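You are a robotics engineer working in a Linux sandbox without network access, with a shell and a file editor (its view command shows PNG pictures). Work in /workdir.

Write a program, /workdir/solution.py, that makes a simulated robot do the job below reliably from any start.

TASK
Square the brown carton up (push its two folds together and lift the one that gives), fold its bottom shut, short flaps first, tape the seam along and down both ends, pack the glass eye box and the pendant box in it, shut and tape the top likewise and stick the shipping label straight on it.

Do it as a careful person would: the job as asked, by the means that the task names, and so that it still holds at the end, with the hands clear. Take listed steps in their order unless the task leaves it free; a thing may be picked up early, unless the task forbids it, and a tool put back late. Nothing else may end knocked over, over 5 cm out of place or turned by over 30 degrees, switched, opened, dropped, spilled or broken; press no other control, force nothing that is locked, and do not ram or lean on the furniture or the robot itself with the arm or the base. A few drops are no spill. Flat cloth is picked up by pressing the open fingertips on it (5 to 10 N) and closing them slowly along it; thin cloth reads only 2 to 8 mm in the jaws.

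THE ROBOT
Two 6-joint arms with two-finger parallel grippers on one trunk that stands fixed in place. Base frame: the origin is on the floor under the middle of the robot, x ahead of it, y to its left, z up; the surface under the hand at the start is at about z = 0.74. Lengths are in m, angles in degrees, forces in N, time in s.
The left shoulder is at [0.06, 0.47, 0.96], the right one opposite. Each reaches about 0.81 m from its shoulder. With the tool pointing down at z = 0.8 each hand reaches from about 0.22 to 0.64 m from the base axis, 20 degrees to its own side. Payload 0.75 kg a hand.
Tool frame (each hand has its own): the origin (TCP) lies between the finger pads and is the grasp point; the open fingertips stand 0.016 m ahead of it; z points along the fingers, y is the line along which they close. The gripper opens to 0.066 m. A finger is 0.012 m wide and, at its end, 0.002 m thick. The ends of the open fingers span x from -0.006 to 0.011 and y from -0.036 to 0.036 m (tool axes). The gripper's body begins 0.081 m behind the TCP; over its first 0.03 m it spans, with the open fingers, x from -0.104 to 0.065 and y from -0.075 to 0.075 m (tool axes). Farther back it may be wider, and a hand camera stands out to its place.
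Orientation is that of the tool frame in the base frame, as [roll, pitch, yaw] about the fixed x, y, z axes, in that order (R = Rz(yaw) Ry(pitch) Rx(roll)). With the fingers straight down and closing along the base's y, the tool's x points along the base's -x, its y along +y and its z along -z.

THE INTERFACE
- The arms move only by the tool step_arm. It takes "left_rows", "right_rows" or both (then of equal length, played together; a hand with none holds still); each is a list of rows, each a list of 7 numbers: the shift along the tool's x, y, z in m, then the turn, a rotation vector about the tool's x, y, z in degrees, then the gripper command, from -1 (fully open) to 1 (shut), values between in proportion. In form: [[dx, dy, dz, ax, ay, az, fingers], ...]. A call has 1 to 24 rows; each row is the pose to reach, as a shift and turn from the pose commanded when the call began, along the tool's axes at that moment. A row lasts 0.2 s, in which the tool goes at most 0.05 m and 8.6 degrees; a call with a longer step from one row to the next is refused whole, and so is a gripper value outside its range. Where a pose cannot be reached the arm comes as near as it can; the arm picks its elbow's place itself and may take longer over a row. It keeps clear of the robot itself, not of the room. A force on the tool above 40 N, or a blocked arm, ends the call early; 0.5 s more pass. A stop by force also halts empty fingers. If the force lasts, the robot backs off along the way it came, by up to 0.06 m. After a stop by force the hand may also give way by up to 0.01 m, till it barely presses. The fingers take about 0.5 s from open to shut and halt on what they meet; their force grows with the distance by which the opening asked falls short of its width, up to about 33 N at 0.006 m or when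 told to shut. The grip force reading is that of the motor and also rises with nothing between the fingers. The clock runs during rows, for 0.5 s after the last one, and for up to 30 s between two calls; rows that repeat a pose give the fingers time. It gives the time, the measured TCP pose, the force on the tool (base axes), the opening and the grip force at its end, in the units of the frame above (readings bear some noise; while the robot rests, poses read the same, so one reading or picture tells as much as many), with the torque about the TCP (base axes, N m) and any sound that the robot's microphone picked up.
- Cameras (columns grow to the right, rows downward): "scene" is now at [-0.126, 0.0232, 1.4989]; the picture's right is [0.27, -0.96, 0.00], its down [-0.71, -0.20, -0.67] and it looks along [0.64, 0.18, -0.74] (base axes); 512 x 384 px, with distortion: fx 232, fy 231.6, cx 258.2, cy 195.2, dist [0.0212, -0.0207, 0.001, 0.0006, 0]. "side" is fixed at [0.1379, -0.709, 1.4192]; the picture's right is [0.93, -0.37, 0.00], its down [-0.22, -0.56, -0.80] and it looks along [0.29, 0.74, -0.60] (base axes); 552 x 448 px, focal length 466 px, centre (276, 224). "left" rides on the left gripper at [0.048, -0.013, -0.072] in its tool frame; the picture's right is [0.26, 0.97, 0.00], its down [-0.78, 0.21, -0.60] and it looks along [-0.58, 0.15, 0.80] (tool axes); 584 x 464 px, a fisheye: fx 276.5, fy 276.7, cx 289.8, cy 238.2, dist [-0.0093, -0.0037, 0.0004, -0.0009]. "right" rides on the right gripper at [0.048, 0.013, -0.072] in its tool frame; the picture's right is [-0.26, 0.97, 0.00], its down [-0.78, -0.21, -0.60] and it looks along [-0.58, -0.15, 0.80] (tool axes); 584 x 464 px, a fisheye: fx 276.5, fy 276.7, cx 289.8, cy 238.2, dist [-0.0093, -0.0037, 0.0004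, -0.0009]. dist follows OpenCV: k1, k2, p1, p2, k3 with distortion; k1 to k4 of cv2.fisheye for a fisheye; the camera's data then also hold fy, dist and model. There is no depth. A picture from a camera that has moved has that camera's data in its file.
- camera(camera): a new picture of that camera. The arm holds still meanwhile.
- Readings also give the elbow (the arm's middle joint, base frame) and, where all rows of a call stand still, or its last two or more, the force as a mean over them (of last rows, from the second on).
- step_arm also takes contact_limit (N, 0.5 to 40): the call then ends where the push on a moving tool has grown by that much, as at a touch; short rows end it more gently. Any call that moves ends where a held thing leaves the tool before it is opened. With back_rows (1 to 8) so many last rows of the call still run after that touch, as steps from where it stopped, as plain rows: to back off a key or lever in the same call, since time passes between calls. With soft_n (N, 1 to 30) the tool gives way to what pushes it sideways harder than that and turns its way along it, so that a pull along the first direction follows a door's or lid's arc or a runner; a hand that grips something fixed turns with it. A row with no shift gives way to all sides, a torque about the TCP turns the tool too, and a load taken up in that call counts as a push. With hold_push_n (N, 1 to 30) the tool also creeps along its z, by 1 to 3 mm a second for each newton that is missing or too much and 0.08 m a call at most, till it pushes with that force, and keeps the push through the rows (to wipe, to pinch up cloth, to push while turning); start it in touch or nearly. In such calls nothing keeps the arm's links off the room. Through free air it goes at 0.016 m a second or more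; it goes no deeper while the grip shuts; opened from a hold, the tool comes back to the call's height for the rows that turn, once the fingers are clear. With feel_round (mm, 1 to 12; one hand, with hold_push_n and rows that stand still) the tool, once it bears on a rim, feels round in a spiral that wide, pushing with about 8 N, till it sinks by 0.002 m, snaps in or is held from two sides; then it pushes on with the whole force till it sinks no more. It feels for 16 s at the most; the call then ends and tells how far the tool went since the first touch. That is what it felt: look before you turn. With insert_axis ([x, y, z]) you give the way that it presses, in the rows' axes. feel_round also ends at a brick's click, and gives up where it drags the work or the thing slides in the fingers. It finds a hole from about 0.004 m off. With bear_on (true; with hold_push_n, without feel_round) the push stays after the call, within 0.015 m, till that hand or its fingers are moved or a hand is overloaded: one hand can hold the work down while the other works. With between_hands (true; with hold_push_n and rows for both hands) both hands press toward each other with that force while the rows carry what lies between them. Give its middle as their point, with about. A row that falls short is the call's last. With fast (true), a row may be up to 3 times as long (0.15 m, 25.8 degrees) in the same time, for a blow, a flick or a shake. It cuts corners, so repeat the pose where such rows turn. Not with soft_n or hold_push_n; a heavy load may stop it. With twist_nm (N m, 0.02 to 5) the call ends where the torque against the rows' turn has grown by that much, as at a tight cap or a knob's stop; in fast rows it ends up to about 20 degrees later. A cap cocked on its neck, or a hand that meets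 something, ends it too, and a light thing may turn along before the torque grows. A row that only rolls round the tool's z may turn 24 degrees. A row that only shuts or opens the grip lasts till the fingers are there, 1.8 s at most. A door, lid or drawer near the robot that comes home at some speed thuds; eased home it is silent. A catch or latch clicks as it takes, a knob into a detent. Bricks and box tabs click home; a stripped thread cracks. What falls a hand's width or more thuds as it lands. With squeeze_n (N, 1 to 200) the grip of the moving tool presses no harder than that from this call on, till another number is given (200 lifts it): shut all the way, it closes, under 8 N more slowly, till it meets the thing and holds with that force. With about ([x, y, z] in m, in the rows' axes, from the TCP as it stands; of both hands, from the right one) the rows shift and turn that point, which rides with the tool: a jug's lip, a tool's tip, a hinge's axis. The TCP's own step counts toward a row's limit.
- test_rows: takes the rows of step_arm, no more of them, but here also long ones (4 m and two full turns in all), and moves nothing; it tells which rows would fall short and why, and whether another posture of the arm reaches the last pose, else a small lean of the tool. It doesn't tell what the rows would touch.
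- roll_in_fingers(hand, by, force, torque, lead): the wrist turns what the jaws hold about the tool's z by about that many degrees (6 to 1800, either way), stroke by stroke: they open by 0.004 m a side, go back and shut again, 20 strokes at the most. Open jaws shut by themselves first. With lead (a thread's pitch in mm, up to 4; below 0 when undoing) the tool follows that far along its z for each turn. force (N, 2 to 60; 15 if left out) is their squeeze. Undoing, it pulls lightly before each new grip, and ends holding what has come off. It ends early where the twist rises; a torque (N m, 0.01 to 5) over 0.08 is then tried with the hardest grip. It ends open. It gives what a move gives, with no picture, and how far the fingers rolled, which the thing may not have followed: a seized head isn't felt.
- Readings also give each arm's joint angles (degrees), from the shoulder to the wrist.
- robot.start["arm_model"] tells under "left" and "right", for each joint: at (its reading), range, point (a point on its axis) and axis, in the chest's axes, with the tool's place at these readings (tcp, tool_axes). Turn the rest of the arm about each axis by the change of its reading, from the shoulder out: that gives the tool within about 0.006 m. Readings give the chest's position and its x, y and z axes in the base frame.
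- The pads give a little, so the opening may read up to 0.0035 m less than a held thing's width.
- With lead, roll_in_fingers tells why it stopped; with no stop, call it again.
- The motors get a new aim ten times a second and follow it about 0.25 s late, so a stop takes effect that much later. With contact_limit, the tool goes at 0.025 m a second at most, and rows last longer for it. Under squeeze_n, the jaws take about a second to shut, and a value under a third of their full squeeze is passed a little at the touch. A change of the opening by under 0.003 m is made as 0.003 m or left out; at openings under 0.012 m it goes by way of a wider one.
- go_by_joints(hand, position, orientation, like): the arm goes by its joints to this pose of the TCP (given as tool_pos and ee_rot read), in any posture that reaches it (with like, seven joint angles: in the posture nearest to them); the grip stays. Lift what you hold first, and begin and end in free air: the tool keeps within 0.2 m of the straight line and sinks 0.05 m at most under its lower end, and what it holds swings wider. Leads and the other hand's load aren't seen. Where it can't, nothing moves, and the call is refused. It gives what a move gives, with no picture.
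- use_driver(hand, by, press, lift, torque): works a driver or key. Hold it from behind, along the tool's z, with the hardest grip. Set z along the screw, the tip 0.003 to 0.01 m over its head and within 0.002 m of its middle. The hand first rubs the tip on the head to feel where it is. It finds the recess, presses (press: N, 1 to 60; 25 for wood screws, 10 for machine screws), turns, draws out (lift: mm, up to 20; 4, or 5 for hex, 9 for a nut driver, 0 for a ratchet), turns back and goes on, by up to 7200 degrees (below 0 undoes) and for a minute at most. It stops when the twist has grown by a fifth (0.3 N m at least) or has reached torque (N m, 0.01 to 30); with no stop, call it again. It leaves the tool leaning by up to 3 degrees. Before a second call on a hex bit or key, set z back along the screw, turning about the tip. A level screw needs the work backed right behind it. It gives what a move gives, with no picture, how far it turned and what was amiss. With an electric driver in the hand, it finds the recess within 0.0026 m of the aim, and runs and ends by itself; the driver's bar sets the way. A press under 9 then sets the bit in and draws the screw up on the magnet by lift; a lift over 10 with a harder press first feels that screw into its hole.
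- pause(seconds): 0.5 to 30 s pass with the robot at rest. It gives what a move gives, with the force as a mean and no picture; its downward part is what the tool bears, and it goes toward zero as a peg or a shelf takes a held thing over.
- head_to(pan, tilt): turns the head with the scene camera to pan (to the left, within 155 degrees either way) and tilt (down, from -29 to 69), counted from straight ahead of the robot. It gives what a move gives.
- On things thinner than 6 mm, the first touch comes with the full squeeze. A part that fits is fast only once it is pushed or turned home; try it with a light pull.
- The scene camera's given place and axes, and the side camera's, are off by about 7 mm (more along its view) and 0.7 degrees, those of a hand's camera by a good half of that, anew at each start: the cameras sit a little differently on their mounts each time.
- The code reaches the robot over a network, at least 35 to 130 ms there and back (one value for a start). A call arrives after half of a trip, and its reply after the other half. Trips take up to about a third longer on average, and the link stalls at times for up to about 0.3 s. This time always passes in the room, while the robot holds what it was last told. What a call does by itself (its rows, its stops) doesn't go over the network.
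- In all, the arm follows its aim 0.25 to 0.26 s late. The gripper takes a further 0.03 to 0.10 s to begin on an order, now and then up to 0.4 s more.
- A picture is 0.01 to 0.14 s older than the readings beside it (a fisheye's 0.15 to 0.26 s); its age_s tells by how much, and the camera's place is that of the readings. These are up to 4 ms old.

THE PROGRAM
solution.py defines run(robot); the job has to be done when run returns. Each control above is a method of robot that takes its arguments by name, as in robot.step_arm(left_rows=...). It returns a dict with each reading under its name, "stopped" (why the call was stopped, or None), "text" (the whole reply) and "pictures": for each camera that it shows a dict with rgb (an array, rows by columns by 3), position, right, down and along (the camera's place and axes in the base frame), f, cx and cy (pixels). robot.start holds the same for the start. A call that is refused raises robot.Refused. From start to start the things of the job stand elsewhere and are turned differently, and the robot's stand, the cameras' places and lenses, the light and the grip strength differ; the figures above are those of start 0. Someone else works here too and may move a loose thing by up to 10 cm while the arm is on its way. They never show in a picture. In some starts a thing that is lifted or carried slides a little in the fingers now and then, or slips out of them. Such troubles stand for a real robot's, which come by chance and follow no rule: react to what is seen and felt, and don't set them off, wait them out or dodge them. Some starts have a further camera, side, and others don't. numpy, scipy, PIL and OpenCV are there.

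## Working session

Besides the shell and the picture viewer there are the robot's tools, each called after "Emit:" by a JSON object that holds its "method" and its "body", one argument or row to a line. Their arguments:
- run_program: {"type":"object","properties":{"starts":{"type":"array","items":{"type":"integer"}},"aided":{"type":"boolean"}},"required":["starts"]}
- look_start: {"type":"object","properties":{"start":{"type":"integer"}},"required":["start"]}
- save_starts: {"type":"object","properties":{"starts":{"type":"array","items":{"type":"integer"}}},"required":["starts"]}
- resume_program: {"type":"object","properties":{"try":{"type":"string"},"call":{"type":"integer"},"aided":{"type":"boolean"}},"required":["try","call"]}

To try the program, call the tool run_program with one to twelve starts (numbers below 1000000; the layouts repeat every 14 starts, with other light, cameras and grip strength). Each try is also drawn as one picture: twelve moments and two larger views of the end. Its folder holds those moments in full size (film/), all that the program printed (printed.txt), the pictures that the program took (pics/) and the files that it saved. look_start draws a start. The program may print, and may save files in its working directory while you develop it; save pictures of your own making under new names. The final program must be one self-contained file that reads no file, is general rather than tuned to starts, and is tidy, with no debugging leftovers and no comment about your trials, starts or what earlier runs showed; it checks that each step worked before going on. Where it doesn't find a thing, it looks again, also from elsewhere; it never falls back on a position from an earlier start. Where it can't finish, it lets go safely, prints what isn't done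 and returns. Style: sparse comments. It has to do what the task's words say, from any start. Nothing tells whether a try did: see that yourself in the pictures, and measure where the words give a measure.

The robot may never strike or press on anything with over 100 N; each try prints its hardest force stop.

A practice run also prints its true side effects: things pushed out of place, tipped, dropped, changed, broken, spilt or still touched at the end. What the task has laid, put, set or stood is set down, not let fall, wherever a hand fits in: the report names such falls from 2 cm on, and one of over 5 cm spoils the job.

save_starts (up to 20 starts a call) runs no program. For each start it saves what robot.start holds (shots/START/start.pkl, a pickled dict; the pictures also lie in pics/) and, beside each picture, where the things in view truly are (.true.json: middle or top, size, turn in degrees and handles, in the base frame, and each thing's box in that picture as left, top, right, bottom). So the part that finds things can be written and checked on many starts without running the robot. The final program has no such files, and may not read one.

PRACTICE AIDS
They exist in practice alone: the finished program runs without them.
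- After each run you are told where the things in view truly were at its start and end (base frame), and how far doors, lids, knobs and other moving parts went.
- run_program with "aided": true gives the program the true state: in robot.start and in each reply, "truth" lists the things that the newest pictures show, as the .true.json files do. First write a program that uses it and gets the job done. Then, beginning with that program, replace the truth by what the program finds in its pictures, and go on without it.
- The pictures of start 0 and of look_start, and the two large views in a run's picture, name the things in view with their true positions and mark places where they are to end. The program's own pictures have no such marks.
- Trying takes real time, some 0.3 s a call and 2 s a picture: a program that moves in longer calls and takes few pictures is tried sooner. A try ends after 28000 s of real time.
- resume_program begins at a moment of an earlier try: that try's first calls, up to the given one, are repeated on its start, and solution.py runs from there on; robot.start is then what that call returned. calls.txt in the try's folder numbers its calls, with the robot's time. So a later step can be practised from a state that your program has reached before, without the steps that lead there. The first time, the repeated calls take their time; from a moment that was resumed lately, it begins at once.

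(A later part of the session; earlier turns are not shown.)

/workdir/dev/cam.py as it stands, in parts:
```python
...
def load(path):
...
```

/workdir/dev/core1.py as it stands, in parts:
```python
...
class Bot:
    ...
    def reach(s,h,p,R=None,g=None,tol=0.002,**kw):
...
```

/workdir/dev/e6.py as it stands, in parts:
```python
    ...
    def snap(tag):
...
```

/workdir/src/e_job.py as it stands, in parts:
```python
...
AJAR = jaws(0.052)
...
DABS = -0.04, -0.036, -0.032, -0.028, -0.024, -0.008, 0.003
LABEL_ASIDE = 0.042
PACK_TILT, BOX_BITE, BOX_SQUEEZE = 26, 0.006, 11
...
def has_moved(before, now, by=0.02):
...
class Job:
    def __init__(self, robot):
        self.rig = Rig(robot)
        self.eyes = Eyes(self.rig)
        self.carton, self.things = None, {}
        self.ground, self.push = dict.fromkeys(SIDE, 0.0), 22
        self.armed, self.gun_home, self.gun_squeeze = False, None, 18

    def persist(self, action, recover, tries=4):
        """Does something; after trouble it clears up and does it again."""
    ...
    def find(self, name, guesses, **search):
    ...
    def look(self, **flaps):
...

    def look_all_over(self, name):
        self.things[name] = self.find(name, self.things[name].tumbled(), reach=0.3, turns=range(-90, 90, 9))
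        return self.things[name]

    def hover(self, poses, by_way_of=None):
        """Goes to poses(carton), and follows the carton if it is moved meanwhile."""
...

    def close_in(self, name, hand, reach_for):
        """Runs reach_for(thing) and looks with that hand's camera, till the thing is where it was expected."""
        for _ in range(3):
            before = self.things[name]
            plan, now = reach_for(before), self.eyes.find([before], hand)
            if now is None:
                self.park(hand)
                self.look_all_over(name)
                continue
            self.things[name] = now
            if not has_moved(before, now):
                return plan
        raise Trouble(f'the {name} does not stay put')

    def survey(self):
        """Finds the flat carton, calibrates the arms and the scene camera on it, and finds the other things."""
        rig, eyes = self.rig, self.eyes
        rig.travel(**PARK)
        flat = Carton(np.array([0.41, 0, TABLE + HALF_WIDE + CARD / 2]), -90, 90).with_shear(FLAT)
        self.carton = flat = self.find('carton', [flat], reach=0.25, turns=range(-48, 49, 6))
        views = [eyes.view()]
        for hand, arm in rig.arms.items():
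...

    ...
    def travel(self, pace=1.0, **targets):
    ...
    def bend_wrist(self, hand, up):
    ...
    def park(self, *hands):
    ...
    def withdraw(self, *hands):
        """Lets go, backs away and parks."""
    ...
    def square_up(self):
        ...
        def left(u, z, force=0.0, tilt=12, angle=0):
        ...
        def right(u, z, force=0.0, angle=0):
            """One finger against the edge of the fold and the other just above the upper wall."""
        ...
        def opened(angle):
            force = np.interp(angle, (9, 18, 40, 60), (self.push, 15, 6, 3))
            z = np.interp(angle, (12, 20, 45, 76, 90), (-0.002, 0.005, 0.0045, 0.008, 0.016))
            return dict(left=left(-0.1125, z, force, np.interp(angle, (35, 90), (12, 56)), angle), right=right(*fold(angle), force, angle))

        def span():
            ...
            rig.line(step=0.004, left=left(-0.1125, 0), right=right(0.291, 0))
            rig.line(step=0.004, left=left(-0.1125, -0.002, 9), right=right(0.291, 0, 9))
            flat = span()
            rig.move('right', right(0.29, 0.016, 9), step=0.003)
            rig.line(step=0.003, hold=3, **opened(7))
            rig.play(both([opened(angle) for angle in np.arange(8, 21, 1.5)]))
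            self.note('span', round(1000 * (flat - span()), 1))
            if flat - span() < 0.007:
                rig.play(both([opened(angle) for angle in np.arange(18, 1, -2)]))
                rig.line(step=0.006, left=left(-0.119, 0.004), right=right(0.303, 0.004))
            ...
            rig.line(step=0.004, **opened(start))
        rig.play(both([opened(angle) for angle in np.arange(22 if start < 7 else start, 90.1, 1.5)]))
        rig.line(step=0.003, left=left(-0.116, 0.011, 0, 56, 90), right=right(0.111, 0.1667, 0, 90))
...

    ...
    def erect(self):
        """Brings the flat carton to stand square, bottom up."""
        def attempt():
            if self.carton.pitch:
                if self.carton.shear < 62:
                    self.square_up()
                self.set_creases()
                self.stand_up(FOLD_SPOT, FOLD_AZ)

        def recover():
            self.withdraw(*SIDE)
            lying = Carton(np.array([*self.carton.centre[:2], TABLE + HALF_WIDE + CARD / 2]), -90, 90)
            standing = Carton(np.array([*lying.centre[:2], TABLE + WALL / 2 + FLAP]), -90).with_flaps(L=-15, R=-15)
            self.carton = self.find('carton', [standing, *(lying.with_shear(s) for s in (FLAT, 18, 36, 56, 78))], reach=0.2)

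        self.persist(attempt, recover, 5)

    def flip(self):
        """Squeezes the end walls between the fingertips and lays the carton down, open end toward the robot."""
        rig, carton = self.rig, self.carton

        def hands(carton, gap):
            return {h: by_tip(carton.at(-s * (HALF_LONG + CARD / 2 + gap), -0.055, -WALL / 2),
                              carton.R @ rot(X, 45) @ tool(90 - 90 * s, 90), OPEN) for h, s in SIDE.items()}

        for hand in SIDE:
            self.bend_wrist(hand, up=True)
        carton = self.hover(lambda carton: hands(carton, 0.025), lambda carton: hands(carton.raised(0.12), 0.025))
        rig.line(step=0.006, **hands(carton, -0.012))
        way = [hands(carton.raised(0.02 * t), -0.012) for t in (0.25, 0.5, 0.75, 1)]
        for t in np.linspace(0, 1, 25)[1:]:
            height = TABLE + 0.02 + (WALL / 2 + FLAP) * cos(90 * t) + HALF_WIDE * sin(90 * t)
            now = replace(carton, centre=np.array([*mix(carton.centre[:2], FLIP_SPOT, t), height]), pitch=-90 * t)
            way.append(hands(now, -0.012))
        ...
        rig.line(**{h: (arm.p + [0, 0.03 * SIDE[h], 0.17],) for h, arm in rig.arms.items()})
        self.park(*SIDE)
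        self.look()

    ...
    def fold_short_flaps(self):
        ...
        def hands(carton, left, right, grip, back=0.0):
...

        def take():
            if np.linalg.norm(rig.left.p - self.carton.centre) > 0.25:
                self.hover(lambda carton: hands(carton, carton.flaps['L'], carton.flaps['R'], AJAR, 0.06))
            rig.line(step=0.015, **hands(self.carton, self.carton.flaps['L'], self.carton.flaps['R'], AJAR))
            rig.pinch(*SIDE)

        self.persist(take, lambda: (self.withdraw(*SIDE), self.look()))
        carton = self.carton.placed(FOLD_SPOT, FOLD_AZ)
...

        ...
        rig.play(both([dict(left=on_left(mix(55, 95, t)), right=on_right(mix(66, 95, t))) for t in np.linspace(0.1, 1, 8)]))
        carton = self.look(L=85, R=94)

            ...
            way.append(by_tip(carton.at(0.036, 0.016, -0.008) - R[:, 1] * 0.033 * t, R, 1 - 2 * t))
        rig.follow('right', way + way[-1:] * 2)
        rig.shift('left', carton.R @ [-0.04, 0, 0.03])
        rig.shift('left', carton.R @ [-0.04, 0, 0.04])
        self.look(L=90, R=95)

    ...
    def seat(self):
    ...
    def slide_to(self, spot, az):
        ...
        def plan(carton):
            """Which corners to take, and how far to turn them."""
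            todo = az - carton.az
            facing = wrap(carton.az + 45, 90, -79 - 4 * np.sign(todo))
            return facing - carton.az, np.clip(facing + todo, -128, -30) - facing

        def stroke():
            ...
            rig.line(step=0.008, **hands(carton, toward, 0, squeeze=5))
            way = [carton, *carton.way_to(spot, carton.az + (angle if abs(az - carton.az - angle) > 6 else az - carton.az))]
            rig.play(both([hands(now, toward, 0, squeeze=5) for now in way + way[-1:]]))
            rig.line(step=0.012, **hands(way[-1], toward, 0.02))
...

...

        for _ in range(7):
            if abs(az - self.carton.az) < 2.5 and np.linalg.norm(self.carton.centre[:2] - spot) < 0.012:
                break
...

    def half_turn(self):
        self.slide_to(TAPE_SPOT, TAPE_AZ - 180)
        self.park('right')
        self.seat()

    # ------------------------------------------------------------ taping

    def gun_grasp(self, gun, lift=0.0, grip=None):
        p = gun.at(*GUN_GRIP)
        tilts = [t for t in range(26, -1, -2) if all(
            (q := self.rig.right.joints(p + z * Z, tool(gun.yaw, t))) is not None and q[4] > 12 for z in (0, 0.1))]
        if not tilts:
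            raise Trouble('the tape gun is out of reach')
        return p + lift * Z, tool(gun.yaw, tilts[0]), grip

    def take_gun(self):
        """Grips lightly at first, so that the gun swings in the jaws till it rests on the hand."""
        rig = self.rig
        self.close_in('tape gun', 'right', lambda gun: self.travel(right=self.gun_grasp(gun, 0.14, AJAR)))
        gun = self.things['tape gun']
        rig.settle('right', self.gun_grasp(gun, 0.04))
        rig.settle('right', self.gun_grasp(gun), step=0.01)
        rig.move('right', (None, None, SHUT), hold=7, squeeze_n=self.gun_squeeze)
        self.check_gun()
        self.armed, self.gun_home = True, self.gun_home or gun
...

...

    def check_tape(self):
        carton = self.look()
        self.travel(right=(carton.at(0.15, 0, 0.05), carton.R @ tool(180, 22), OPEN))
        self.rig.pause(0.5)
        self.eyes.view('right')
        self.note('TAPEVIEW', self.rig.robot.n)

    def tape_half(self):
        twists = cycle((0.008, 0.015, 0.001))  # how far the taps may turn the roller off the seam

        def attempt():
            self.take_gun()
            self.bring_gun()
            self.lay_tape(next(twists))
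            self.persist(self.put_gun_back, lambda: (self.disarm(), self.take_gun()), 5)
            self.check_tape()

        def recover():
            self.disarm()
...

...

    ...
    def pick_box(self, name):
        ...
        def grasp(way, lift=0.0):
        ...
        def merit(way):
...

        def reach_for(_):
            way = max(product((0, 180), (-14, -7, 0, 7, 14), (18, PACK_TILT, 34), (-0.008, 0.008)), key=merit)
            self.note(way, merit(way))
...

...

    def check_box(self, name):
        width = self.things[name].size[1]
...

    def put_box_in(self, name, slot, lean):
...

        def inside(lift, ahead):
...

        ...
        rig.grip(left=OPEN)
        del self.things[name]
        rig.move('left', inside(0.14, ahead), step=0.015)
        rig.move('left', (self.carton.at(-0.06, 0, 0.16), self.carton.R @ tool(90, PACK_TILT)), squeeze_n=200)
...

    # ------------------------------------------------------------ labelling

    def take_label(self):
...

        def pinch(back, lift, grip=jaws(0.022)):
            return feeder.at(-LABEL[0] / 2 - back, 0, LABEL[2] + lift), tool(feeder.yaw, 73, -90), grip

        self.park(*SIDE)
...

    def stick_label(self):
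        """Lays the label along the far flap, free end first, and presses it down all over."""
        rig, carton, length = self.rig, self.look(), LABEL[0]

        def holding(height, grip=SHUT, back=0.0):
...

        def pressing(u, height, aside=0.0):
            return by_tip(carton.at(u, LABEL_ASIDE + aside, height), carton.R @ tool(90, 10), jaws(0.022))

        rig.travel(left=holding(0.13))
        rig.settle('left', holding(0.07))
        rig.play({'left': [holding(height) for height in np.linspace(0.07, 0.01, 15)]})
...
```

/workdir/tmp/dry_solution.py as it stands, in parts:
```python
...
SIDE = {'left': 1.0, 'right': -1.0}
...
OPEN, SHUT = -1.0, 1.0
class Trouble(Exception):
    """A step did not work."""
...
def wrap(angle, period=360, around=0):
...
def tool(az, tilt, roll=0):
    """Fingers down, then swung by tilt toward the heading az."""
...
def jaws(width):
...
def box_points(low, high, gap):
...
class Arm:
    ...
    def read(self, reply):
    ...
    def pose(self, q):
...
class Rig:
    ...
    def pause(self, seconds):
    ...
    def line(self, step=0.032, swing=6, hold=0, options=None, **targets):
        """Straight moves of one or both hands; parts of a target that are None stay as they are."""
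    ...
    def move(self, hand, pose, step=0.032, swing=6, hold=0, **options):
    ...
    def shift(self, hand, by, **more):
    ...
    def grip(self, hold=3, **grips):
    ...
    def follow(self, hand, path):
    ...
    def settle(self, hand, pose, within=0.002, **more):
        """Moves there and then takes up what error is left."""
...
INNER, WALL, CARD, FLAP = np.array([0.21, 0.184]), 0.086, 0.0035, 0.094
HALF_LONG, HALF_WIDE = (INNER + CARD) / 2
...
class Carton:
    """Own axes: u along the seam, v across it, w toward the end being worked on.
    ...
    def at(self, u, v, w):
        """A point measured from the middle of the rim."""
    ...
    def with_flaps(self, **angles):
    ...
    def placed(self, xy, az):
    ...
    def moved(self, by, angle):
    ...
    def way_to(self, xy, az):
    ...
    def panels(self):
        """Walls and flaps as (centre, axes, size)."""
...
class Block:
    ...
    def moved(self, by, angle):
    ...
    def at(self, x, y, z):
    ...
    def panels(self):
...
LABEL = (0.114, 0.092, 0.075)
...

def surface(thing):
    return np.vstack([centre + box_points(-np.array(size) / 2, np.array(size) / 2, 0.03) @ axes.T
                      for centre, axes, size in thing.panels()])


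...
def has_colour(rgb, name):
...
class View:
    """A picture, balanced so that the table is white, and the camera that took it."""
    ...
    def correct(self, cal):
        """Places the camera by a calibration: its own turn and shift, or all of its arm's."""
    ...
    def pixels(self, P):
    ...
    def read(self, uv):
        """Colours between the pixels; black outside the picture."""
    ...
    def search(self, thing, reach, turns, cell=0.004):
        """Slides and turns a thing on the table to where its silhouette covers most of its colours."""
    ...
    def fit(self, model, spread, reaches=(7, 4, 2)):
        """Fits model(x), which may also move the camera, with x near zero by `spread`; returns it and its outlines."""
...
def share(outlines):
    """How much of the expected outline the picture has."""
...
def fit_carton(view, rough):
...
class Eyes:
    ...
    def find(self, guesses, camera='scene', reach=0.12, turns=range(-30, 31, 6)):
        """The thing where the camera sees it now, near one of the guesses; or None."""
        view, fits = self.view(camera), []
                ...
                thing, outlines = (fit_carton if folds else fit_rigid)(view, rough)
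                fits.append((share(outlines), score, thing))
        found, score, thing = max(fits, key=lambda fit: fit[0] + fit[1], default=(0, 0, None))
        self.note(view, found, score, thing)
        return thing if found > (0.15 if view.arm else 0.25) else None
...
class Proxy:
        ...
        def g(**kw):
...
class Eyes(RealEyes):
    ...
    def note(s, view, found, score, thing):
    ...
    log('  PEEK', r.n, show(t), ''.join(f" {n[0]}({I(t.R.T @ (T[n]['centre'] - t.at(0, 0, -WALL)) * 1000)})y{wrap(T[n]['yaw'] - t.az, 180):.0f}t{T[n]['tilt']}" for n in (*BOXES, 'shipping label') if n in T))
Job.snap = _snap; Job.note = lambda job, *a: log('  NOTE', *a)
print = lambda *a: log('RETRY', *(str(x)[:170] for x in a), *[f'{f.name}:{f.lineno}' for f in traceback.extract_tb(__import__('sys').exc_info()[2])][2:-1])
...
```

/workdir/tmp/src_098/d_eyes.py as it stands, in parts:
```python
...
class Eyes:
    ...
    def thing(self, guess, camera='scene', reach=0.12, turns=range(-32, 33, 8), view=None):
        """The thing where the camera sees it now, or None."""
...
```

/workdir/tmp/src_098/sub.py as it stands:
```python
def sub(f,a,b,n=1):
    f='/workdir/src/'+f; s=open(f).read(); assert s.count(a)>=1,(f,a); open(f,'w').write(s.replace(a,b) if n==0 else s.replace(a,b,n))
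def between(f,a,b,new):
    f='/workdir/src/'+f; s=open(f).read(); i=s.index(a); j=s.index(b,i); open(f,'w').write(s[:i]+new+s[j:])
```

```bash
cd /workdir/src; python3 - <<'E'
from sub import *
f='e_job.py'
sub(f,"z = np.interp(angle, (12, 20, 45, 76, 90), (-0.002, 0.005, 0.0045, 0.008, 0.016))","z = np.interp(angle, (12, 20, 50, 76, 90), (-0.002, 0.005, 0.009, 0.011, 0.016))")
sub(f,"""            rig.line(step=0.004, left=left(-0.1125, -0.002, 9), right=right(0.291, 0, 9))
""","""            if self.carton.centre[0] < 0.34:  # out from under the robot's deck
                rig.line(step=0.004, left=left(-0.1125, 0.001, 7), right=right(0.291, 0.001, 7))
                self.carton = self.carton.placed((0.36, self.carton.centre[1]), self.carton.az)
                rig.line(step=0.005, left=left(-0.1125, 0.001, 7), right=right(0.291, 0.001, 7))
            rig.line(step=0.004, left=left(-0.1125, -0.002, 9), right=right(0.291, 0, 9))
""")
sub(f,"np.arange(8, 21, 1.5)","np.arange(8, 25, 1.5)")
sub(f,"flat - span() < 0.007","flat - span() < 0.01")
sub(f,"np.arange(18, 1, -2)","np.arange(22, 1, -2)")
sub(f,"np.arange(22 if start < 7 else start, 90.1, 1.5)","np.arange(25.5 if start < 7 else start, 90.1, 1.5)")
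between(f,"        def take():\n            if np.linalg.norm(rig.left.p","            rig.pinch(*SIDE)\n\n        self.persist(take","""        def around(carton, back=0.0):
            return hands(carton, carton.flaps['L'], carton.flaps['R'], AJAR, back)

        def take():
            if any(np.linalg.norm(rig.arms[h].p - pose[0]) > 0.08 for h, pose in around(self.carton).items()):
                self.hover(lambda carton: around(carton, 0.06))
            rig.line(step=0.015, **around(self.carton))
""")
sub(f,"""            way = [carton, *carton.way_to(spot, carton.az + (angle if abs(az - carton.az - angle) > 6 else az - carton.az))]
""","""            todo = az - carton.az
            way = [carton, *carton.way_to(spot, carton.az + (angle if abs(todo - angle) > 6 else todo + 1.5 * np.sign(todo)))]
""")
sub(f,"abs(az - self.carton.az) < 2.5 and","abs(az - self.carton.az) < 4 and")
between(f,"    def check_tape(self):","    def tape_half","""    def check_tape(self):
        \"\"\"Looks for the strip on the seam and on the end wall; it is redder than the card beside it.\"\"\"
        carton = self.look()
        self.travel(right=(carton.at(0.15, 0, 0.05), carton.R @ tool(180, 22), OPEN))
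        self.rig.pause(0.5)
        view = self.eyes.view('right')
        self.note('TAPEVIEW', self.rig.robot.n)
        if view is None: return

        def redness(u, w, asides):
            rgb = view.read(view.pixels([carton.at(u + by, v, w + by) for v in asides for by in (-0.002, 0, 0.002)]))
            return np.median(rgb[:, 0] / (rgb[:, 1] + 0.01))

        places = [(u, CARD / 2) for u in (0.01, 0.05, 0.09)] + [(HALF_LONG + CARD / 2, w) for w in (-0.012, -0.025, -0.045)]
        gains = [redness(*place, (-0.009, -0.006, 0.006, 0.009)) / redness(*place, (-0.055, -0.045, 0.045, 0.055)) for place in places]
        self.note('GAINS', *np.round(gains, 2))

""")
E
sed -i 's/^Job.snap = _snap/Job.snap = _snap/' z_dev.py; python3 mk.py dry=2,3 out=/workdir/tmp/dry_solution.py cc=1 | cut -c1-330
```

```text
[2] calls 734 t 1251 
  1:square_up: L table=-6@81, R table=-6@73, L body-carton=0@83 
  1:take_near_flaps: L platform=4@94, R platform=5@102 
  1:stand_up: R body-carton=1@111, L body-carton=-2@111 
  2:fold_short_flaps: R body-carton=-1@140, L body-carton=-1@135, hands=14@140 
  3:fold_long_flaps: L body-carton=4@154, R body-carton=-1@156, hands=15@156 
  5:take_gun: R table=-0@195 
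  5:put_gun_back: R table=3@239, R jump=-30@240 
  7:take_gun: R table=-0@293 
  7:lay_tape: R j7=6@329 
  7:put_gun_back: R table=3@337, R jump=-30@338 
  8:take_near_flaps: R platform=9@391 
  8:stand_up: R jump=-25@394 
  9:pick_box: L glass eye box=-24@413, L platform=10@409 
  10:pick_box: L pendant box=-19@442 
  10:put_box_in: L body-carton=-2@457 
  11:fold_short_flaps: R body-carton=-2@487, R j6=7@467, L body-carton=-2@482, hands=15@487 
  12:fold_long_flaps: L body-carton=4@501, R body-carton=-1@503, hands=15@503 
  13:to_tape_spot: L body-carton=1@531, R j6=7@531 
  14:take_gun: R table=-0@542 
  14:put_gun_back: R table=3@586, R jump=-30@587 
  15:slide_to: R j6=5@609, L platform=4@616, R jump=-26@608 
  16:take_gun: R table=-0@638 
  16:put_gun_back: R table=3@682, R jump=-30@683 
  17:take_label: L label=2@705 
  18:stick_label: hands=13@721, R ROWLONG=-1@729
[3] calls 724 t 1242 
  1:square_up: L table=-9@71, R table=-8@72, L glass eye box=4@71, L pendant box=6@71, L body-carton=-2@80 
  2:fold_short_flaps: R body-carton=-1@138, L body-carton=-1@133, hands=14@138 
  3:fold_long_flaps: L body-carton=4@152, R body-carton=-1@154, hands=15@154 
  5:take_gun: R table=-5@193 
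  5:put_gun_back: R table=0@236 
  7:take_gun: R table=-5@289 
  7:lay_tape: R j7=6@325 
  7:put_gun_back: R table=0@332 
  8:take_near_flaps: R platform=9@385 
  8:stand_up: R jump=-25@388 
  9:pick_box: L glass eye box=-14@407 
  9:put_box_in: L body-carton=5@421 
  10:pick_box: L pendant box=-12@436, L table=3@434 
  10:put_box_in: L body-carton=-2@451 
  11:fold_short_flaps: R body-carton=-2@481, R j6=7@461, L body-carton=-2@476, hands=15@481 
  12:fold_long_flaps: L body-carton=4@495, R body-carton=-1@497, hands=15@497 
  13:to_tape_spot: L body-carton=1@525, R j6=7@525 
  14:take_gun: R table=-5@536 
  14:put_gun_back: R table=0@579 
  15:slide_to: R j6=5@601, L platform=4@608, R jump=-26@600 
  16:take_gun: R table=-5@630 
  16:put_gun_back: R table=0@673 
  17:take_label: L label=3@695 
  18:stick_label: hands=13@711, R ROWLONG=-1@719
```

```bash
cd /workdir; grep -n "ROWLONG" -r tmp/dry/log.txt | head -2; grep -E "^7(1[6-9]|2[0-9]) " tmp/dry/log.txt | cut -c1-100 | head -8; for s in 1 5 6 13 18 23; do echo "== $s"; grep -E "SEE.*(purple|teal|Feeder)" runs/099_start$s/log.txt | sed -E 's/ *SEE ([0-9]+) (.) q[0-9./]+ (.).* \(([0-9-]+),([0-9-]+),[0-9]+\) y([-0-9]+).*/\1\2 \3(\4,\5)\6/' | tr '\n' ' '; echo; grep PEEK runs/099_start$s/log.txt | tail -1 | cut -c1-200; done
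```

```text
716 1216s l(490,270,1234) e-1,2,8 r1 F0,0,0 w22.0 # rip 
718 1219s l(300,330,1050) e-1,-2,5 r1 F0,0,0 w66.0 # rip 
722 1237s r(361,-41,856) e0,4,10 r1 F0,0,0 w22.0 # rip# rip# rip# rip 
723 1239s r(361,-41,956) e-1,2,10 r1 F0,0,0 w22.0 # rip 
724 1242s r(300,-330,1050) e-3,-2,-1 r0 F0,0,0 w66.0 # rip 
== 1
64s F(580,171)16 65s p(423,267)-89 66s t(314,253)-73 473l t(313,256)-72 497l p(425,274)-86 507s p(477,302)-88 510l p(480,304)-89 848s F(580,171)16 
  PEEK 881 (378,-70,785) az-41.0 sh91.6 L90 R90 F90 K90  p(33,-9,25)y-90t0 g(-47,-14,30)y-88t0 s(-2,38,88)y89t0
== 5
64s F(573,215)15 65s p(445,247)51 66s t(294,199)-89 435l t(291,206)-90 463l p(439,239)51 748s F(573,215)15 
  PEEK 782 (378,-77,785) az-43.0 sh91.8 L90 R90 F90 K90  p(32,-16,25)y-90t0 g(-46,-17,30)y-87t0 s(-2,41,88)y-90t0
== 6
64s F(495,181)-19 65s p(384,209)-91 66s t(303,214)-83 417l t(303,217)-85 442l p(382,216)-87 676s F(495,181)-19 
  PEEK 710 (383,-68,785) az-42.0 sh90.9 L90 R90 F90 K90  p(32,-24,25)y88t0 g(-48,-15,30)y-85t0 s(1,40,88)y-90t0
== 13
64s F(461,281)1 65s p(349,301)-94 66s t(263,276)-86 390l t(262,281)-86 414l p(346,298)-94 732s F(461,281)1 
  PEEK 766 (373,-79,785) az-42.0 sh91.7 L90 R90 F90 K90  p(32,-11,25)y89t0 g(-49,-11,30)y88t0 s(0,37,88)y89t0
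== 18
64s F(527,166)-6 65s p(406,164)73 66s t(313,232)-78 377l t(313,239)-79 385s t(277,145)-81 388l t(279,148)-82 413l p(409,168)76 637s F(527,166)-6 
  PEEK 674 (375,-78,785) az-43.0 sh91.9 L90 R90 F90 K90  p(30,-11,25)y-90t0 g(-52,-19,30)y-87t0 s(2,45,88)y-90t0
== 23
64s F(459,181)0 65s p(298,154)-15 66s t(260,269)-75 558l t(263,264)-75 583l p(292,156)-15 863s F(459,181)0 
  PEEK 898 (373,-77,785) az-43.0 sh91.7 L90 R90 F90 K90  p(32,-12,25)y-90t0 g(-52,-14,30)y-85t0 s(0,36,88)y-90t0
```

```bash
cd /workdir; sed -n '/^STEP 9 /,/^STEP 10 /p' runs/099_start18/log.txt | head -20 | cut -c1-150; sed -n '/^STEP 10 /,/^STEP 11 /p' runs/099_start1/log.txt | head -16 | cut -c1-150; cat runs/099_start18/printed.txt | head -5 | cut -c1-200; ls runs/099_start18 | grep -v pkl
```

```text
STEP 9 <lambda>
  NOTE (0, 0, 26, 0.008) 0.014
  NOTE detour l 128 0 0
375 698s l(314,224,1004) e0,0,-1 r0 F0,0,1 w65.8  
376 699s l(314,224,854) e-2,0,2 r0 F0,0,2 w65.8  
  SEE 377 l q0.64/0.43 teal (313,239,740) y-79 | e7,28 a2.6
378 700s l(315,231,819) e0,0,1 r0 F0,0,1 w65.8  
379 702s l(315,231,784) e1,1,1 r0 F1,0,2 w65.8  
380 707s l(315,231,784) e0,2,-1 r0 F-1,0,0 w0.0  
RETRY the glass eye box is not in the jaws; trying again put_box_in:1616 pick_box:1605 check_box:1613 <lambda>:1819
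381 709s l(315,231,784) e0,2,-1 r0 F0,1,1 w0.0  
382 711s l(311,252,839) e0,0,-1 r0 F2,-2,-2 w0.0  
  NOTE detour l 5 0 0
383 714s l(300,330,1050) e0,0,1 r1 F0,1,-1 w65.5  
  SEE 384 s q0.94/0.90 (374,-62,785) az-89.6 sh91.8 L-20 R-19 F1 K-1 | e2,1,0 a0.4 TRUE sh92 L-20 R-20 F1 K-1 t90
  SEE 385 s q0.63/0.74 teal (277,145,740) y-81 | e-2,-1 a0.6
  NOTE (0, -7, 26, -0.008) 0.0103
  NOTE detour l 82 0 0
386 718s l(279,153,1009) e1,-1,0 r0 F-1,4,0 w65.5  
387 719s l(279,153,859) e0,1,0 r0 F1,0,1 w65.5  
STEP 10 <lambda>
  NOTE (0, 0, 26, 0.008) 0.014
  NOTE detour l 24 0 0
495 912s l(423,259,994) e0,1,-2 r0 F4,-3,0 w66.1  
496 913s l(423,259,844) e1,1,1 r0 F1,0,1 w66.1  
  SEE 497 l q0.62/0.43 purple (425,274,740) y-86 | e-1,0 a1.8
498 914s l(425,266,809) e1,1,1 r0 F1,0,2 w66.1  
499 915s l(424,265,808) e1,1,0 r0 F1,0,1 w66.1  
500 917s l(425,266,774) e9,-3,22 r3 F-13,6,33 w64.6  
501 918s l(438,261,795) e0,0,0 r0 F-4,2,7 w65.7  stopped in row 2 (left hand): the force on the tool passed its limit at 54 N (the readings are from a
RETRY stopped in row 2 (left hand): the force on the tool passed its limit at 54 N (the readings are from after the stop); the commanded pose is now t
502 920s l(438,261,795) e1,0,1 r0 F-1,0,2 w65.7  
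503 921s l(433,284,849) e3,0,4 r1 F4,-2,-2 w66.1  
  NOTE detour l 23 0 0
505 925s l(300,330,1050) e0,0,0 r0 F1,-1,-3 w66.1  
  SEE 506 s q0.86/0.85 (371,-58,785) az-89.0 sh91.7 L-20 R-19 F1 K-1 | e1,-5,0 a-0.0 TRUE sh92 L-20 R-20 F1 K-1 t90
calls.txt
film
film.png
log.txt
pics
printed.txt
solution.py
```

```bash
cd /workdir; for s in 1 5 18; do grep -E "Feeder|PEEK" runs/099_start$s/log.txt | tail -2 | awk '{printf "%s ", $2}'; ls runs/099_start$s/see*.pkl | tail -3 | tr '\n' ' '; echo; done; python3 tmp/pk.py 3 2 130,110,340,270 099_start1:848,881 099_start5:748,782 099_start18:637,674; ls runs/099_start18/see6[3-9]*
```

```text
848 881 runs/099_start1/see848.pkl runs/099_start1/see860.pkl runs/099_start1/see881.pkl 
748 782 runs/099_start5/see748.pkl runs/099_start5/see759.pkl runs/099_start5/see782.pkl 
637 674 runs/099_start18/see637.pkl runs/099_start18/see651.pkl runs/099_start18/see674.pkl 
runs/099_start18/see637.pkl
runs/099_start18/see651.pkl
runs/099_start18/see674.pkl
```

View /workdir/tmp/m.png

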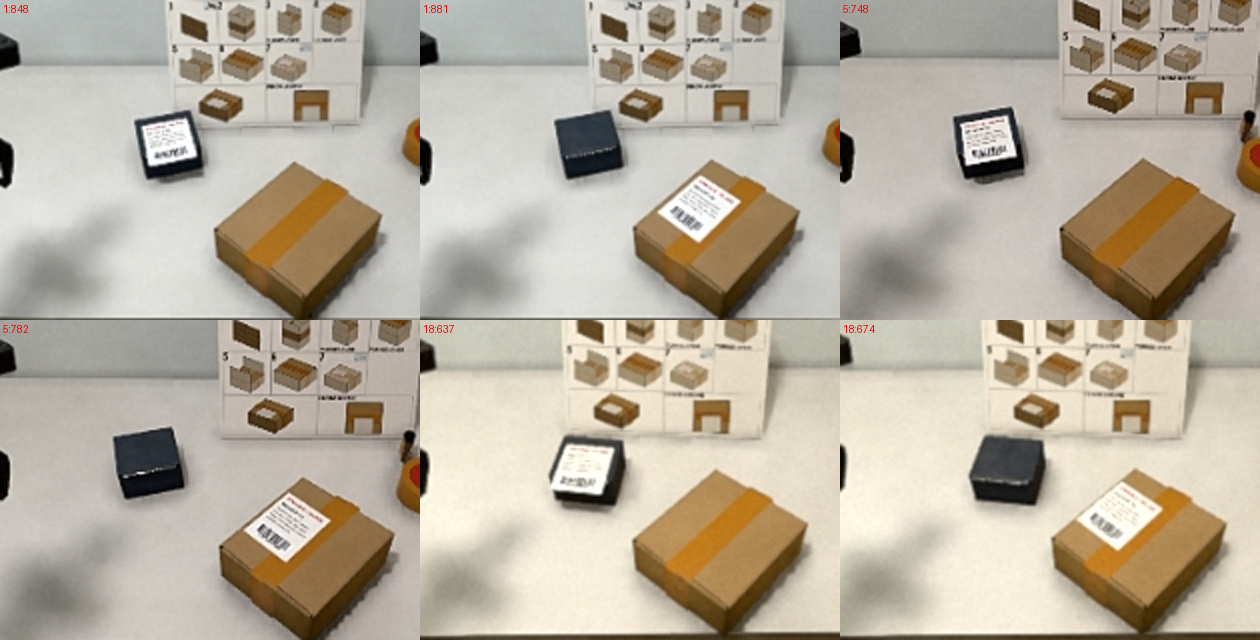

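```bash
cd /workdir
cat > tmp/fl.py <<'E'
# flap hypothesis test
import sys,pickle,glob,re,numpy as np,os
exec(''.join(open(f).read() for f in sorted(glob.glob('/workdir/src/[a-d]_*.py'))))
def rate(view,g):
    rough=view.search(g,0.12,range(-30,31,6))[0]; rough,score=view.search(rough,0.03,range(-6,7,2),0.004)
    t,o=fit_carton(view,rough); return score,share(o),t
for run in sys.argv[1:]:
    log=open(f'/workdir/runs/{run}/log.txt').read()
    for st in (2,3,11,12):
        m=re.search(rf'STEP {st} .*?(?=STEP|\Z)',log,re.S)
        if not m: continue
        out=[]
        for n in re.findall(r'SEE (\d+) s',m.group(0)):
            n=int(n); pic,T,head,arms=pickle.load(open(f'/workdir/runs/{run}/see{n:03d}.pkl','rb')); g=Carton(**pickle.load(open(f'/workdir/runs/{run}/guess{n:03d}.pkl','rb'))[0][0][1])
            v=View(pic); v.correct(head); s0,f0,_=rate(v,g); txt=''
            for k in ('LR' if st in(2,11) else 'FK'):
                alt=25 if g.flaps[k]>60 else 90
                s,f,_=rate(v,g.with_flaps(**{k:alt})); txt+=f'{k}{g.flaps[k]:.0f}:{100*(s0-s):.0f}/{100*(f0-f):.0f} '
            out.append(txt)
        print(run[4:],st,'| '.join(out),flush=True)
E
time python3 tmp/fl.py 099_start1 099_start18 | cut -c1-250
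```

```text
start1 2 L-30:0/5 R20:0/10 | L-31:-2/4 R64:0/11 | L50:1/5 R60:1/11 | L85:1/8 R94:0/4 | L90:0/7 R95:0/-1 
start1 3 F39:-0/-2 K-3:-18/-3 | F90:3/11 K-3:-20/-6 | F90:3/9 K28:-0/-3 | F90:4/7 K90:29/36 | F89:2/5 K90:30/34 
start1 11 L-20:1/10 R-19:1/11 | L-21:0/9 R-18:0/8 | L-30:3/8 R20:-0/8 | L-31:-0/12 R64:-1/5 | L50:-1/5 R65:-0/5 | L85:-0/7 R94:-0/2 | L90:-1/3 R95:-1/-2 
start1 12 F39:-0/0 K-5:-14/-3 | F90:2/7 K-6:-17/-10 | F89:4/11 K28:-1/-2 | F89:4/14 K90:24/32 | F88:2/5 K90:26/30 
start18 2 L-30:2/8 R20:0/10 | L-31:-1/1 R64:-0/10 | L50:0/8 R63:0/10 | L85:1/9 R94:1/4 | L90:1/7 R95:0/-3 
start18 3 F39:-1/-3 K-2:-15/-2 | F90:2/11 K-3:-17/-3 | F91:4/12 K28:-1/1 | F91:4/16 K90:27/33 | F90:3/6 K90:28/29 
start18 11 L-20:-1/8 R-19:0/8 | L-20:2/6 R-17:1/8 | L-30:2/12 R20:0/7 | L-29:1/10 R64:1/3 | L50:-0/8 R65:-0/5 | L85:1/6 R94:-0/2 | L90:0/2 R95:0/-0 
start18 12 F39:-1/-2 K-5:-12/-3 | F90:3/6 K-5:-14/-6 | F90:3/12 K28:-1/-2 | F89:3/10 K90:24/23 | F88:4/7 K90:28/31 
real	1m19.876s
user	1m18.174s
sys	0m0.987s
```

```bash
cd /workdir/src; python3 - <<'E'
from sub import *
f='e_job.py'
sub(f,"LABEL_ASIDE = 0.042","LABEL_ASIDE = 0.045")
sub(f,"""        self.armed, self.gun_home, self.gun_squeeze = False, None, 18
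""","""        self.armed, self.gun_home, self.gun_squeeze = False, None, 18
        self.box_taken_at = None
""")
sub(f,"""    def look_all_over(self, name):""","""    def check_folded(self, **flaps):
        folded = self.carton.with_flaps(**flaps)
        self.carton = self.find('carton', [folded, *(folded.with_flaps(**{name: 25}) for name in flaps)])
        if min(self.carton.flaps[name] for name in flaps) < 60:
            raise Trouble('a flap has sprung up')
        return self.carton

    def look_all_over(self, name):""")
between(f,"    def close_in(self","    def survey(self)","""    def stays_put(self, name, hand):
        before, now = self.things[name], self.eyes.find([self.things[name]], hand)
        if now is None:
            self.rig.shift(hand, 0.06 * Z)
            self.park(hand)
            self.look_all_over(name)
            return False
        self.things[name] = now
        return not has_moved(before, now)

    def close_in(self, name, hand, *stages):
        \"\"\"Nears a thing in stages and looks with that hand's camera after each; begins again if it is moved.\"\"\"
        for _ in range(4):
            if all(stage() or self.stays_put(name, hand) for stage in stages):
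                return
        raise Trouble(f'the {name} does not stay put')

""")
sub(f,"        carton = self.look(L=85, R=94)","        carton = self.check_folded(L=85, R=94)")
sub(f,"""        rig.follow('right', way + way[-1:] * 2)
        self.seat()
""","""        rig.follow('right', way + way[-1:] * 2)
        self.seat()
        self.check_folded(F=90, K=90)
""")
between(f,"        self.close_in('tape gun', 'right'","        rig.settle('right', self.gun_grasp(gun), step=0.01)","""        self.close_in('tape gun', 'right', lambda: self.travel(right=self.gun_grasp(self.things['tape gun'], 0.14, AJAR)),
                      lambda: rig.settle('right', self.gun_grasp(self.things['tape gun'], 0.07)))
        gun = self.things['tape gun']
        rig.settle('right', self.gun_grasp(gun, 0.04))
""")
between(f,"        def reach_for(_):\n            way = max","    def check_box","""        def reach():
            nonlocal way
            way = max(product((0, 180), (-14, -7, 0, 7, 14), (18, PACK_TILT, 34), (-0.008, 0.008)), key=merit)
            self.note(way, merit(way))
            self.travel(left=grasp(way, 0.22))
            rig.move('left', grasp(way, 0.07))

        way = None
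        self.close_in(name, 'left', reach, lambda: rig.settle('left', grasp(way, 0.04)))
        rig.settle('left', grasp(way, 0.03))
        rig.settle('left', grasp(way), step=0.008)
        rig.move('left', (None, None, SHUT), hold=7, squeeze_n=BOX_SQUEEZE)
        self.check_box(name)
        self.box_taken_at = rig.left.p, rig.left.R
        rig.shift('left', 0.03 * Z, step=0.008)
        rig.shift('left', 0.19 * Z, step=0.025)
        self.check_box(name)
        return way[3]

    def put_box_back(self):
        rig = self.rig
        if self.box_taken_at and rig.left.width > 0.04:
            p, R = self.box_taken_at
            rig.shift('left', max(0, p[2] + 0.22 - rig.left.p[2]) * Z, step=0.015)
            rig.travel(left=(p + 0.22 * Z, R))
            rig.move('left', (p + 0.002 * Z,), step=0.012)
            rig.grip(left=OPEN)
            rig.shift('left', 0.06 * Z, step=0.015)
        self.box_taken_at = None

""")
between(f,"        del self.things[name]\n","    # ------------------------------------------------------------ labelling","""        self.box_taken_at = None
        rig.move('left', inside(0.14, ahead), step=0.015)
        rig.move('left', self.over_carton(), squeeze_n=200)
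        self.snap()

    def over_carton(self):
        return self.carton.at(-0.06, 0, 0.16), self.carton.R @ tool(90, PACK_TILT), OPEN

    def is_packed(self, name):
        self.rig.pause(0.5)
        view, box = self.eyes.view('left'), self.things[name]
        if view is None: return self.rig.left.grip == OPEN
        level = [self.carton.at(u, v, 0.045 - WALL) for u in np.arange(-0.1, 0.1, 0.004) for v in np.arange(-0.088, 0.088, 0.004)]
        seen = has_colour(view.read(view.pixels(level)), box.colour).sum() * 0.004 ** 2 / (box.size[0] * box.size[1])
        self.note('PACKED', self.rig.robot.n, round(seen, 2))
        return seen > 0.15

    def pack(self, name, slot, lean):
        def attempt():
            if name in self.things:
                self.put_box_in(name, slot, lean)
                if not self.is_packed(name):
                    raise Trouble(f'the {name} is not in the carton')
                del self.things[name]

        def recover():
            self.put_box_back()
            self.withdraw('left')
            self.hover(lambda _: dict(left=self.over_carton()))
            if self.is_packed(name):
                del self.things[name]
            else:
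                self.park('left')
                self.look_all_over(name)

        self.persist(attempt, recover, 5)

""")
between(f,"        self.park(*SIDE)\n        feeder = self.things['label']","    def stick_label","""        def attempt():
            self.bend_wrist('left', up=True)
            self.travel(left=pinch(0.04, 0.12))
            rig.settle('left', pinch(0.035, 0.007))
            rig.settle('left', pinch(0.001, 0.004), step=0.006)
            rig.grip(hold=4, left=SHUT)
            rig.move('left', pinch(0.006, 0.02, SHUT), step=0.005)
            rig.move('left', pinch(0.04, 0.05, SHUT), step=0.008)
            rig.move('left', pinch(0.07, 0.15, SHUT), step=0.012)
            rig.travel(left=self.holding_label(0.13))
            view = self.eyes.view()
            if view is None: return
            white = has_colour(view.read(view.pixels(surface(self.things['label'], 'white'))), 'white').mean()
            self.note('FEEDER', self.rig.robot.n, round(white, 2))
            if white > 0.3:
                raise Trouble('the label is still on the feeder')

        def look_for_it():
            self.park(*SIDE)
            self.look()
            self.things['label'] = self.find('label', [self.things['label']])

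        look_for_it()
        self.persist(attempt, look_for_it)

    def holding_label(self, height, grip=SHUT, back=0.0):
        u = LABEL[0] / 2 - np.sqrt(LABEL[0] ** 2 - min(height, 0.06) ** 2) - back
        tilt = 62 if grip != SHUT else np.interp(height, (0.008, 0.04), (62, 73))
        return self.carton.at(u, LABEL_ASIDE, height + 0.002), self.carton.R @ tool(0, tilt, -90), grip

""")
sub(f,"""        def pinch(back, lift, grip=jaws(0.022)):
            return feeder""","""        def pinch(back, lift, grip=jaws(0.022)):
            feeder = self.things['label']
            return feeder""")
between(f,"        rig, carton, length = self.rig, self.look(), LABEL[0]","        def pressing(u","""        rig, carton, holding = self.rig, self.look(), self.holding_label

""")
sub(f,"        rig.travel(left=holding(0.13))\n","")
sub(f,"""        self.park('right')
        self.snap()

""","""        self.park('right')
        self.snap()
        self.check_label()

    def check_label(self):
        carton, view = self.look(), self.eyes.view()
        if view is None: return
        grid = np.array(list(product(np.arange(-0.09, 0.09, 0.002), np.arange(-0.03, 0.08, 0.002))))
        white = grid[has_colour(view.read(view.pixels([carton.at(u, v, CARD / 2) for u, v in grid])), 'white')]
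        if len(white) < 600:
            raise Trouble('the label is not on the carton')
        _, size, angle = cv2.minAreaRect(np.float32(1000 * white))
        self.note('LABEL', len(white), _, size, angle)
        if abs(wrap(angle, 90)) > 12:
            raise Trouble('the label lies askew')

    def let_go(self):
        for release in (self.put_box_back, self.disarm if self.armed else self.put_box_back, lambda: self.withdraw(*SIDE)):
            with suppress(Trouble):
                release()

""")
sub('c_things.py',"""def surface(thing):
    return np.vstack([centre + box_points(-np.array(size) / 2, np.array(size) / 2, 0.03) @ axes.T
                      for centre, axes, size in thing.panels()])
""","""def surface(thing):
    return np.vstack([centre + box_points(-np.array(size) / 2, np.array(size) / 2, 0.03) @ axes.T
                      for centre, axes, size in thing.panels()])
""")
sub(f,"""            white = has_colour(view.read(view.pixels(surface(self.things['label'], 'white'))), 'white').mean()
""","""            spots = [self.things['label'].at(x, y, LABEL[2]) for x, y in product(np.linspace(-0.02, 0.04, 9), np.linspace(-0.035, 0.035, 9))]
            white = has_colour(view.read(view.pixels(spots)), 'white').mean()
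""")
sub('d_eyes.py',"""        found, score, thing = max(fits, key=lambda fit: fit[0] + fit[1], default=(0, 0, None))
""","""        found, score, thing = max(fits, key=lambda fit: fit[0] + fit[1], default=(0, 0, None))
""")
sub('d_eyes.py',"fits.append((share(outlines), score, thing))","fits.append((share(outlines), score + 0.03 * (guess is guesses[0]), thing))")
sub('d_eyes.py','''"""The thing where the camera sees it now, near one of the guesses; or None."""''','''"""The thing where the camera sees it now, near one of the guesses, of which the first is the likeliest; or None."""''')
E
python3 mk.py dry=1,9 out=/workdir/tmp/dry_solution.py | cut -c1-200 | grep -vE "fold_|square"; grep -n "ROWLONG" dry.py | head -1 >/dev/null
```

```text
[1] calls 774 t 1281 
  1:take_near_flaps: L platform=8@92 
  5:take_gun: R table=-6@200 
  5:put_gun_back: R table=0@244 
  7:take_gun: R table=-6@304 
  7:lay_tape: R j7=6@340 
  7:put_gun_back: R table=0@348 
  8:take_near_flaps: R platform=9@402 
  8:stand_up: R jump=-25@405 
  9:pick_box: L glass eye box=-16@429 
  10:pick_box: L pendant box=-13@465, L table=5@463 
  13:to_tape_spot: R j6=7@557 
  14:take_gun: R table=-6@574 
  14:put_gun_back: R table=0@618 
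  15:slide_to: R j6=5@640, L platform=4@647, R jump=-26@639 
  16:take_gun: R table=-6@675 
  16:put_gun_back: R table=0@719 
  17:take_label: L label=2@741 
  18:stick_label: hands=13@759, R ROWLONG=-1@767
[9] calls 763 t 1270 
  1:take_near_flaps: L platform=2@91, R platform=8@99 
  1:set_creases: L platform=10@105 
  5:take_gun: R table=-9@202 
  5:lay_tape: R leaflet=4@213 
  5:put_gun_back: R table=-30@239 
  7:take_gun: R table=-9@303 
  7:lay_tape: R leaflet=7@313, R j7=6@335 
  7:put_gun_back: R table=-30@340 
  8:flip: L label=6@381 
  8:take_near_flaps: R platform=9@395 
  8:stand_up: R jump=-25@398 
  9:pick_box: L glass eye box=-25@422 
  10:pick_box: L pendant box=-14@458, L table=2@456, L platform=10@456 
  13:to_tape_spot: R j6=7@550 
  14:take_gun: R table=-9@570 
  14:bring_gun: R leaflet=-3@579 
  14:lay_tape: R leaflet=-3@580 
  14:put_gun_back: R table=-30@607 
  15:slide_to: R j6=5@631, L platform=4@638, R jump=-26@630 
  16:take_gun: R table=-9@669 
  16:bring_gun: R leaflet=6@678 
  16:lay_tape: R leaflet=6@680 
  16:put_gun_back: R table=-30@706 
  17:take_label: L label=1@731 
  18:stick_label: hands=13@748, R ROWLONG=-1@756
```

```bash
cd /workdir; sed -n '/^STEP 18/,$p' tmp/dry/log.txt | cut -c1-90 | tail -16; grep -n "ROWLONG" src/dry.py | cut -c1-150
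```

```text
746 1231s r(429,-66,824) e-3,-2,-10 r1 F0,0,0 w22.0 # rip 
747 1232s r(429,-66,807) e-4,-3,-10 r1 F0,0,0 w22.0 # rip 
748 1233s l(367,-3,840) e2,0,-5 r1 F0,0,-1 w22.0 # rip 
749 1235s l(353,11,844) e-1,1,4 r1 F0,0,-1 w22.0 # rip 
750 1236s l(334,30,860) e-1,1,4 r0 F0,0,-1 w22.0 # rip 
751 1238s l(329,35,990) e-1,-3,9 r1 F0,0,-1 w22.0 # rip 
  NOTE detour l 108 0 0
752 1242s l(490,270,1234) e-1,2,8 r1 F0,0,-1 w22.0 # rip 
753 1243s l(490,270,1234) e-1,2,8 r1 F0,0,-1 w22.0 # rip 
  NOTE detour l 192 0 0
755 1246s l(300,330,1050) e-1,-2,5 r1 F0,0,-1 w66.0 # rip 
759 1264s r(363,-39,856) e0,4,10 r1 F0,0,0 w22.0 # rip# rip# rip# rip 
760 1266s r(363,-39,956) e-1,2,10 r1 F0,0,0 w22.0 # rip 
  NOTE detour r 84 0 0
761 1269s r(300,-330,1050) e-3,-2,-1 r0 F0,0,0 w66.0 # rip 
SAVED after18 call 763
40:                    if np.linalg.norm(p-s.raw[h][0])>0.05 or np.linalg.norm(w)>8.6: s.note(h+' ROWLONG',-1,0)
```

```bash
cd /workdir/src; python3 mk.py
```

```text
(no output)
```

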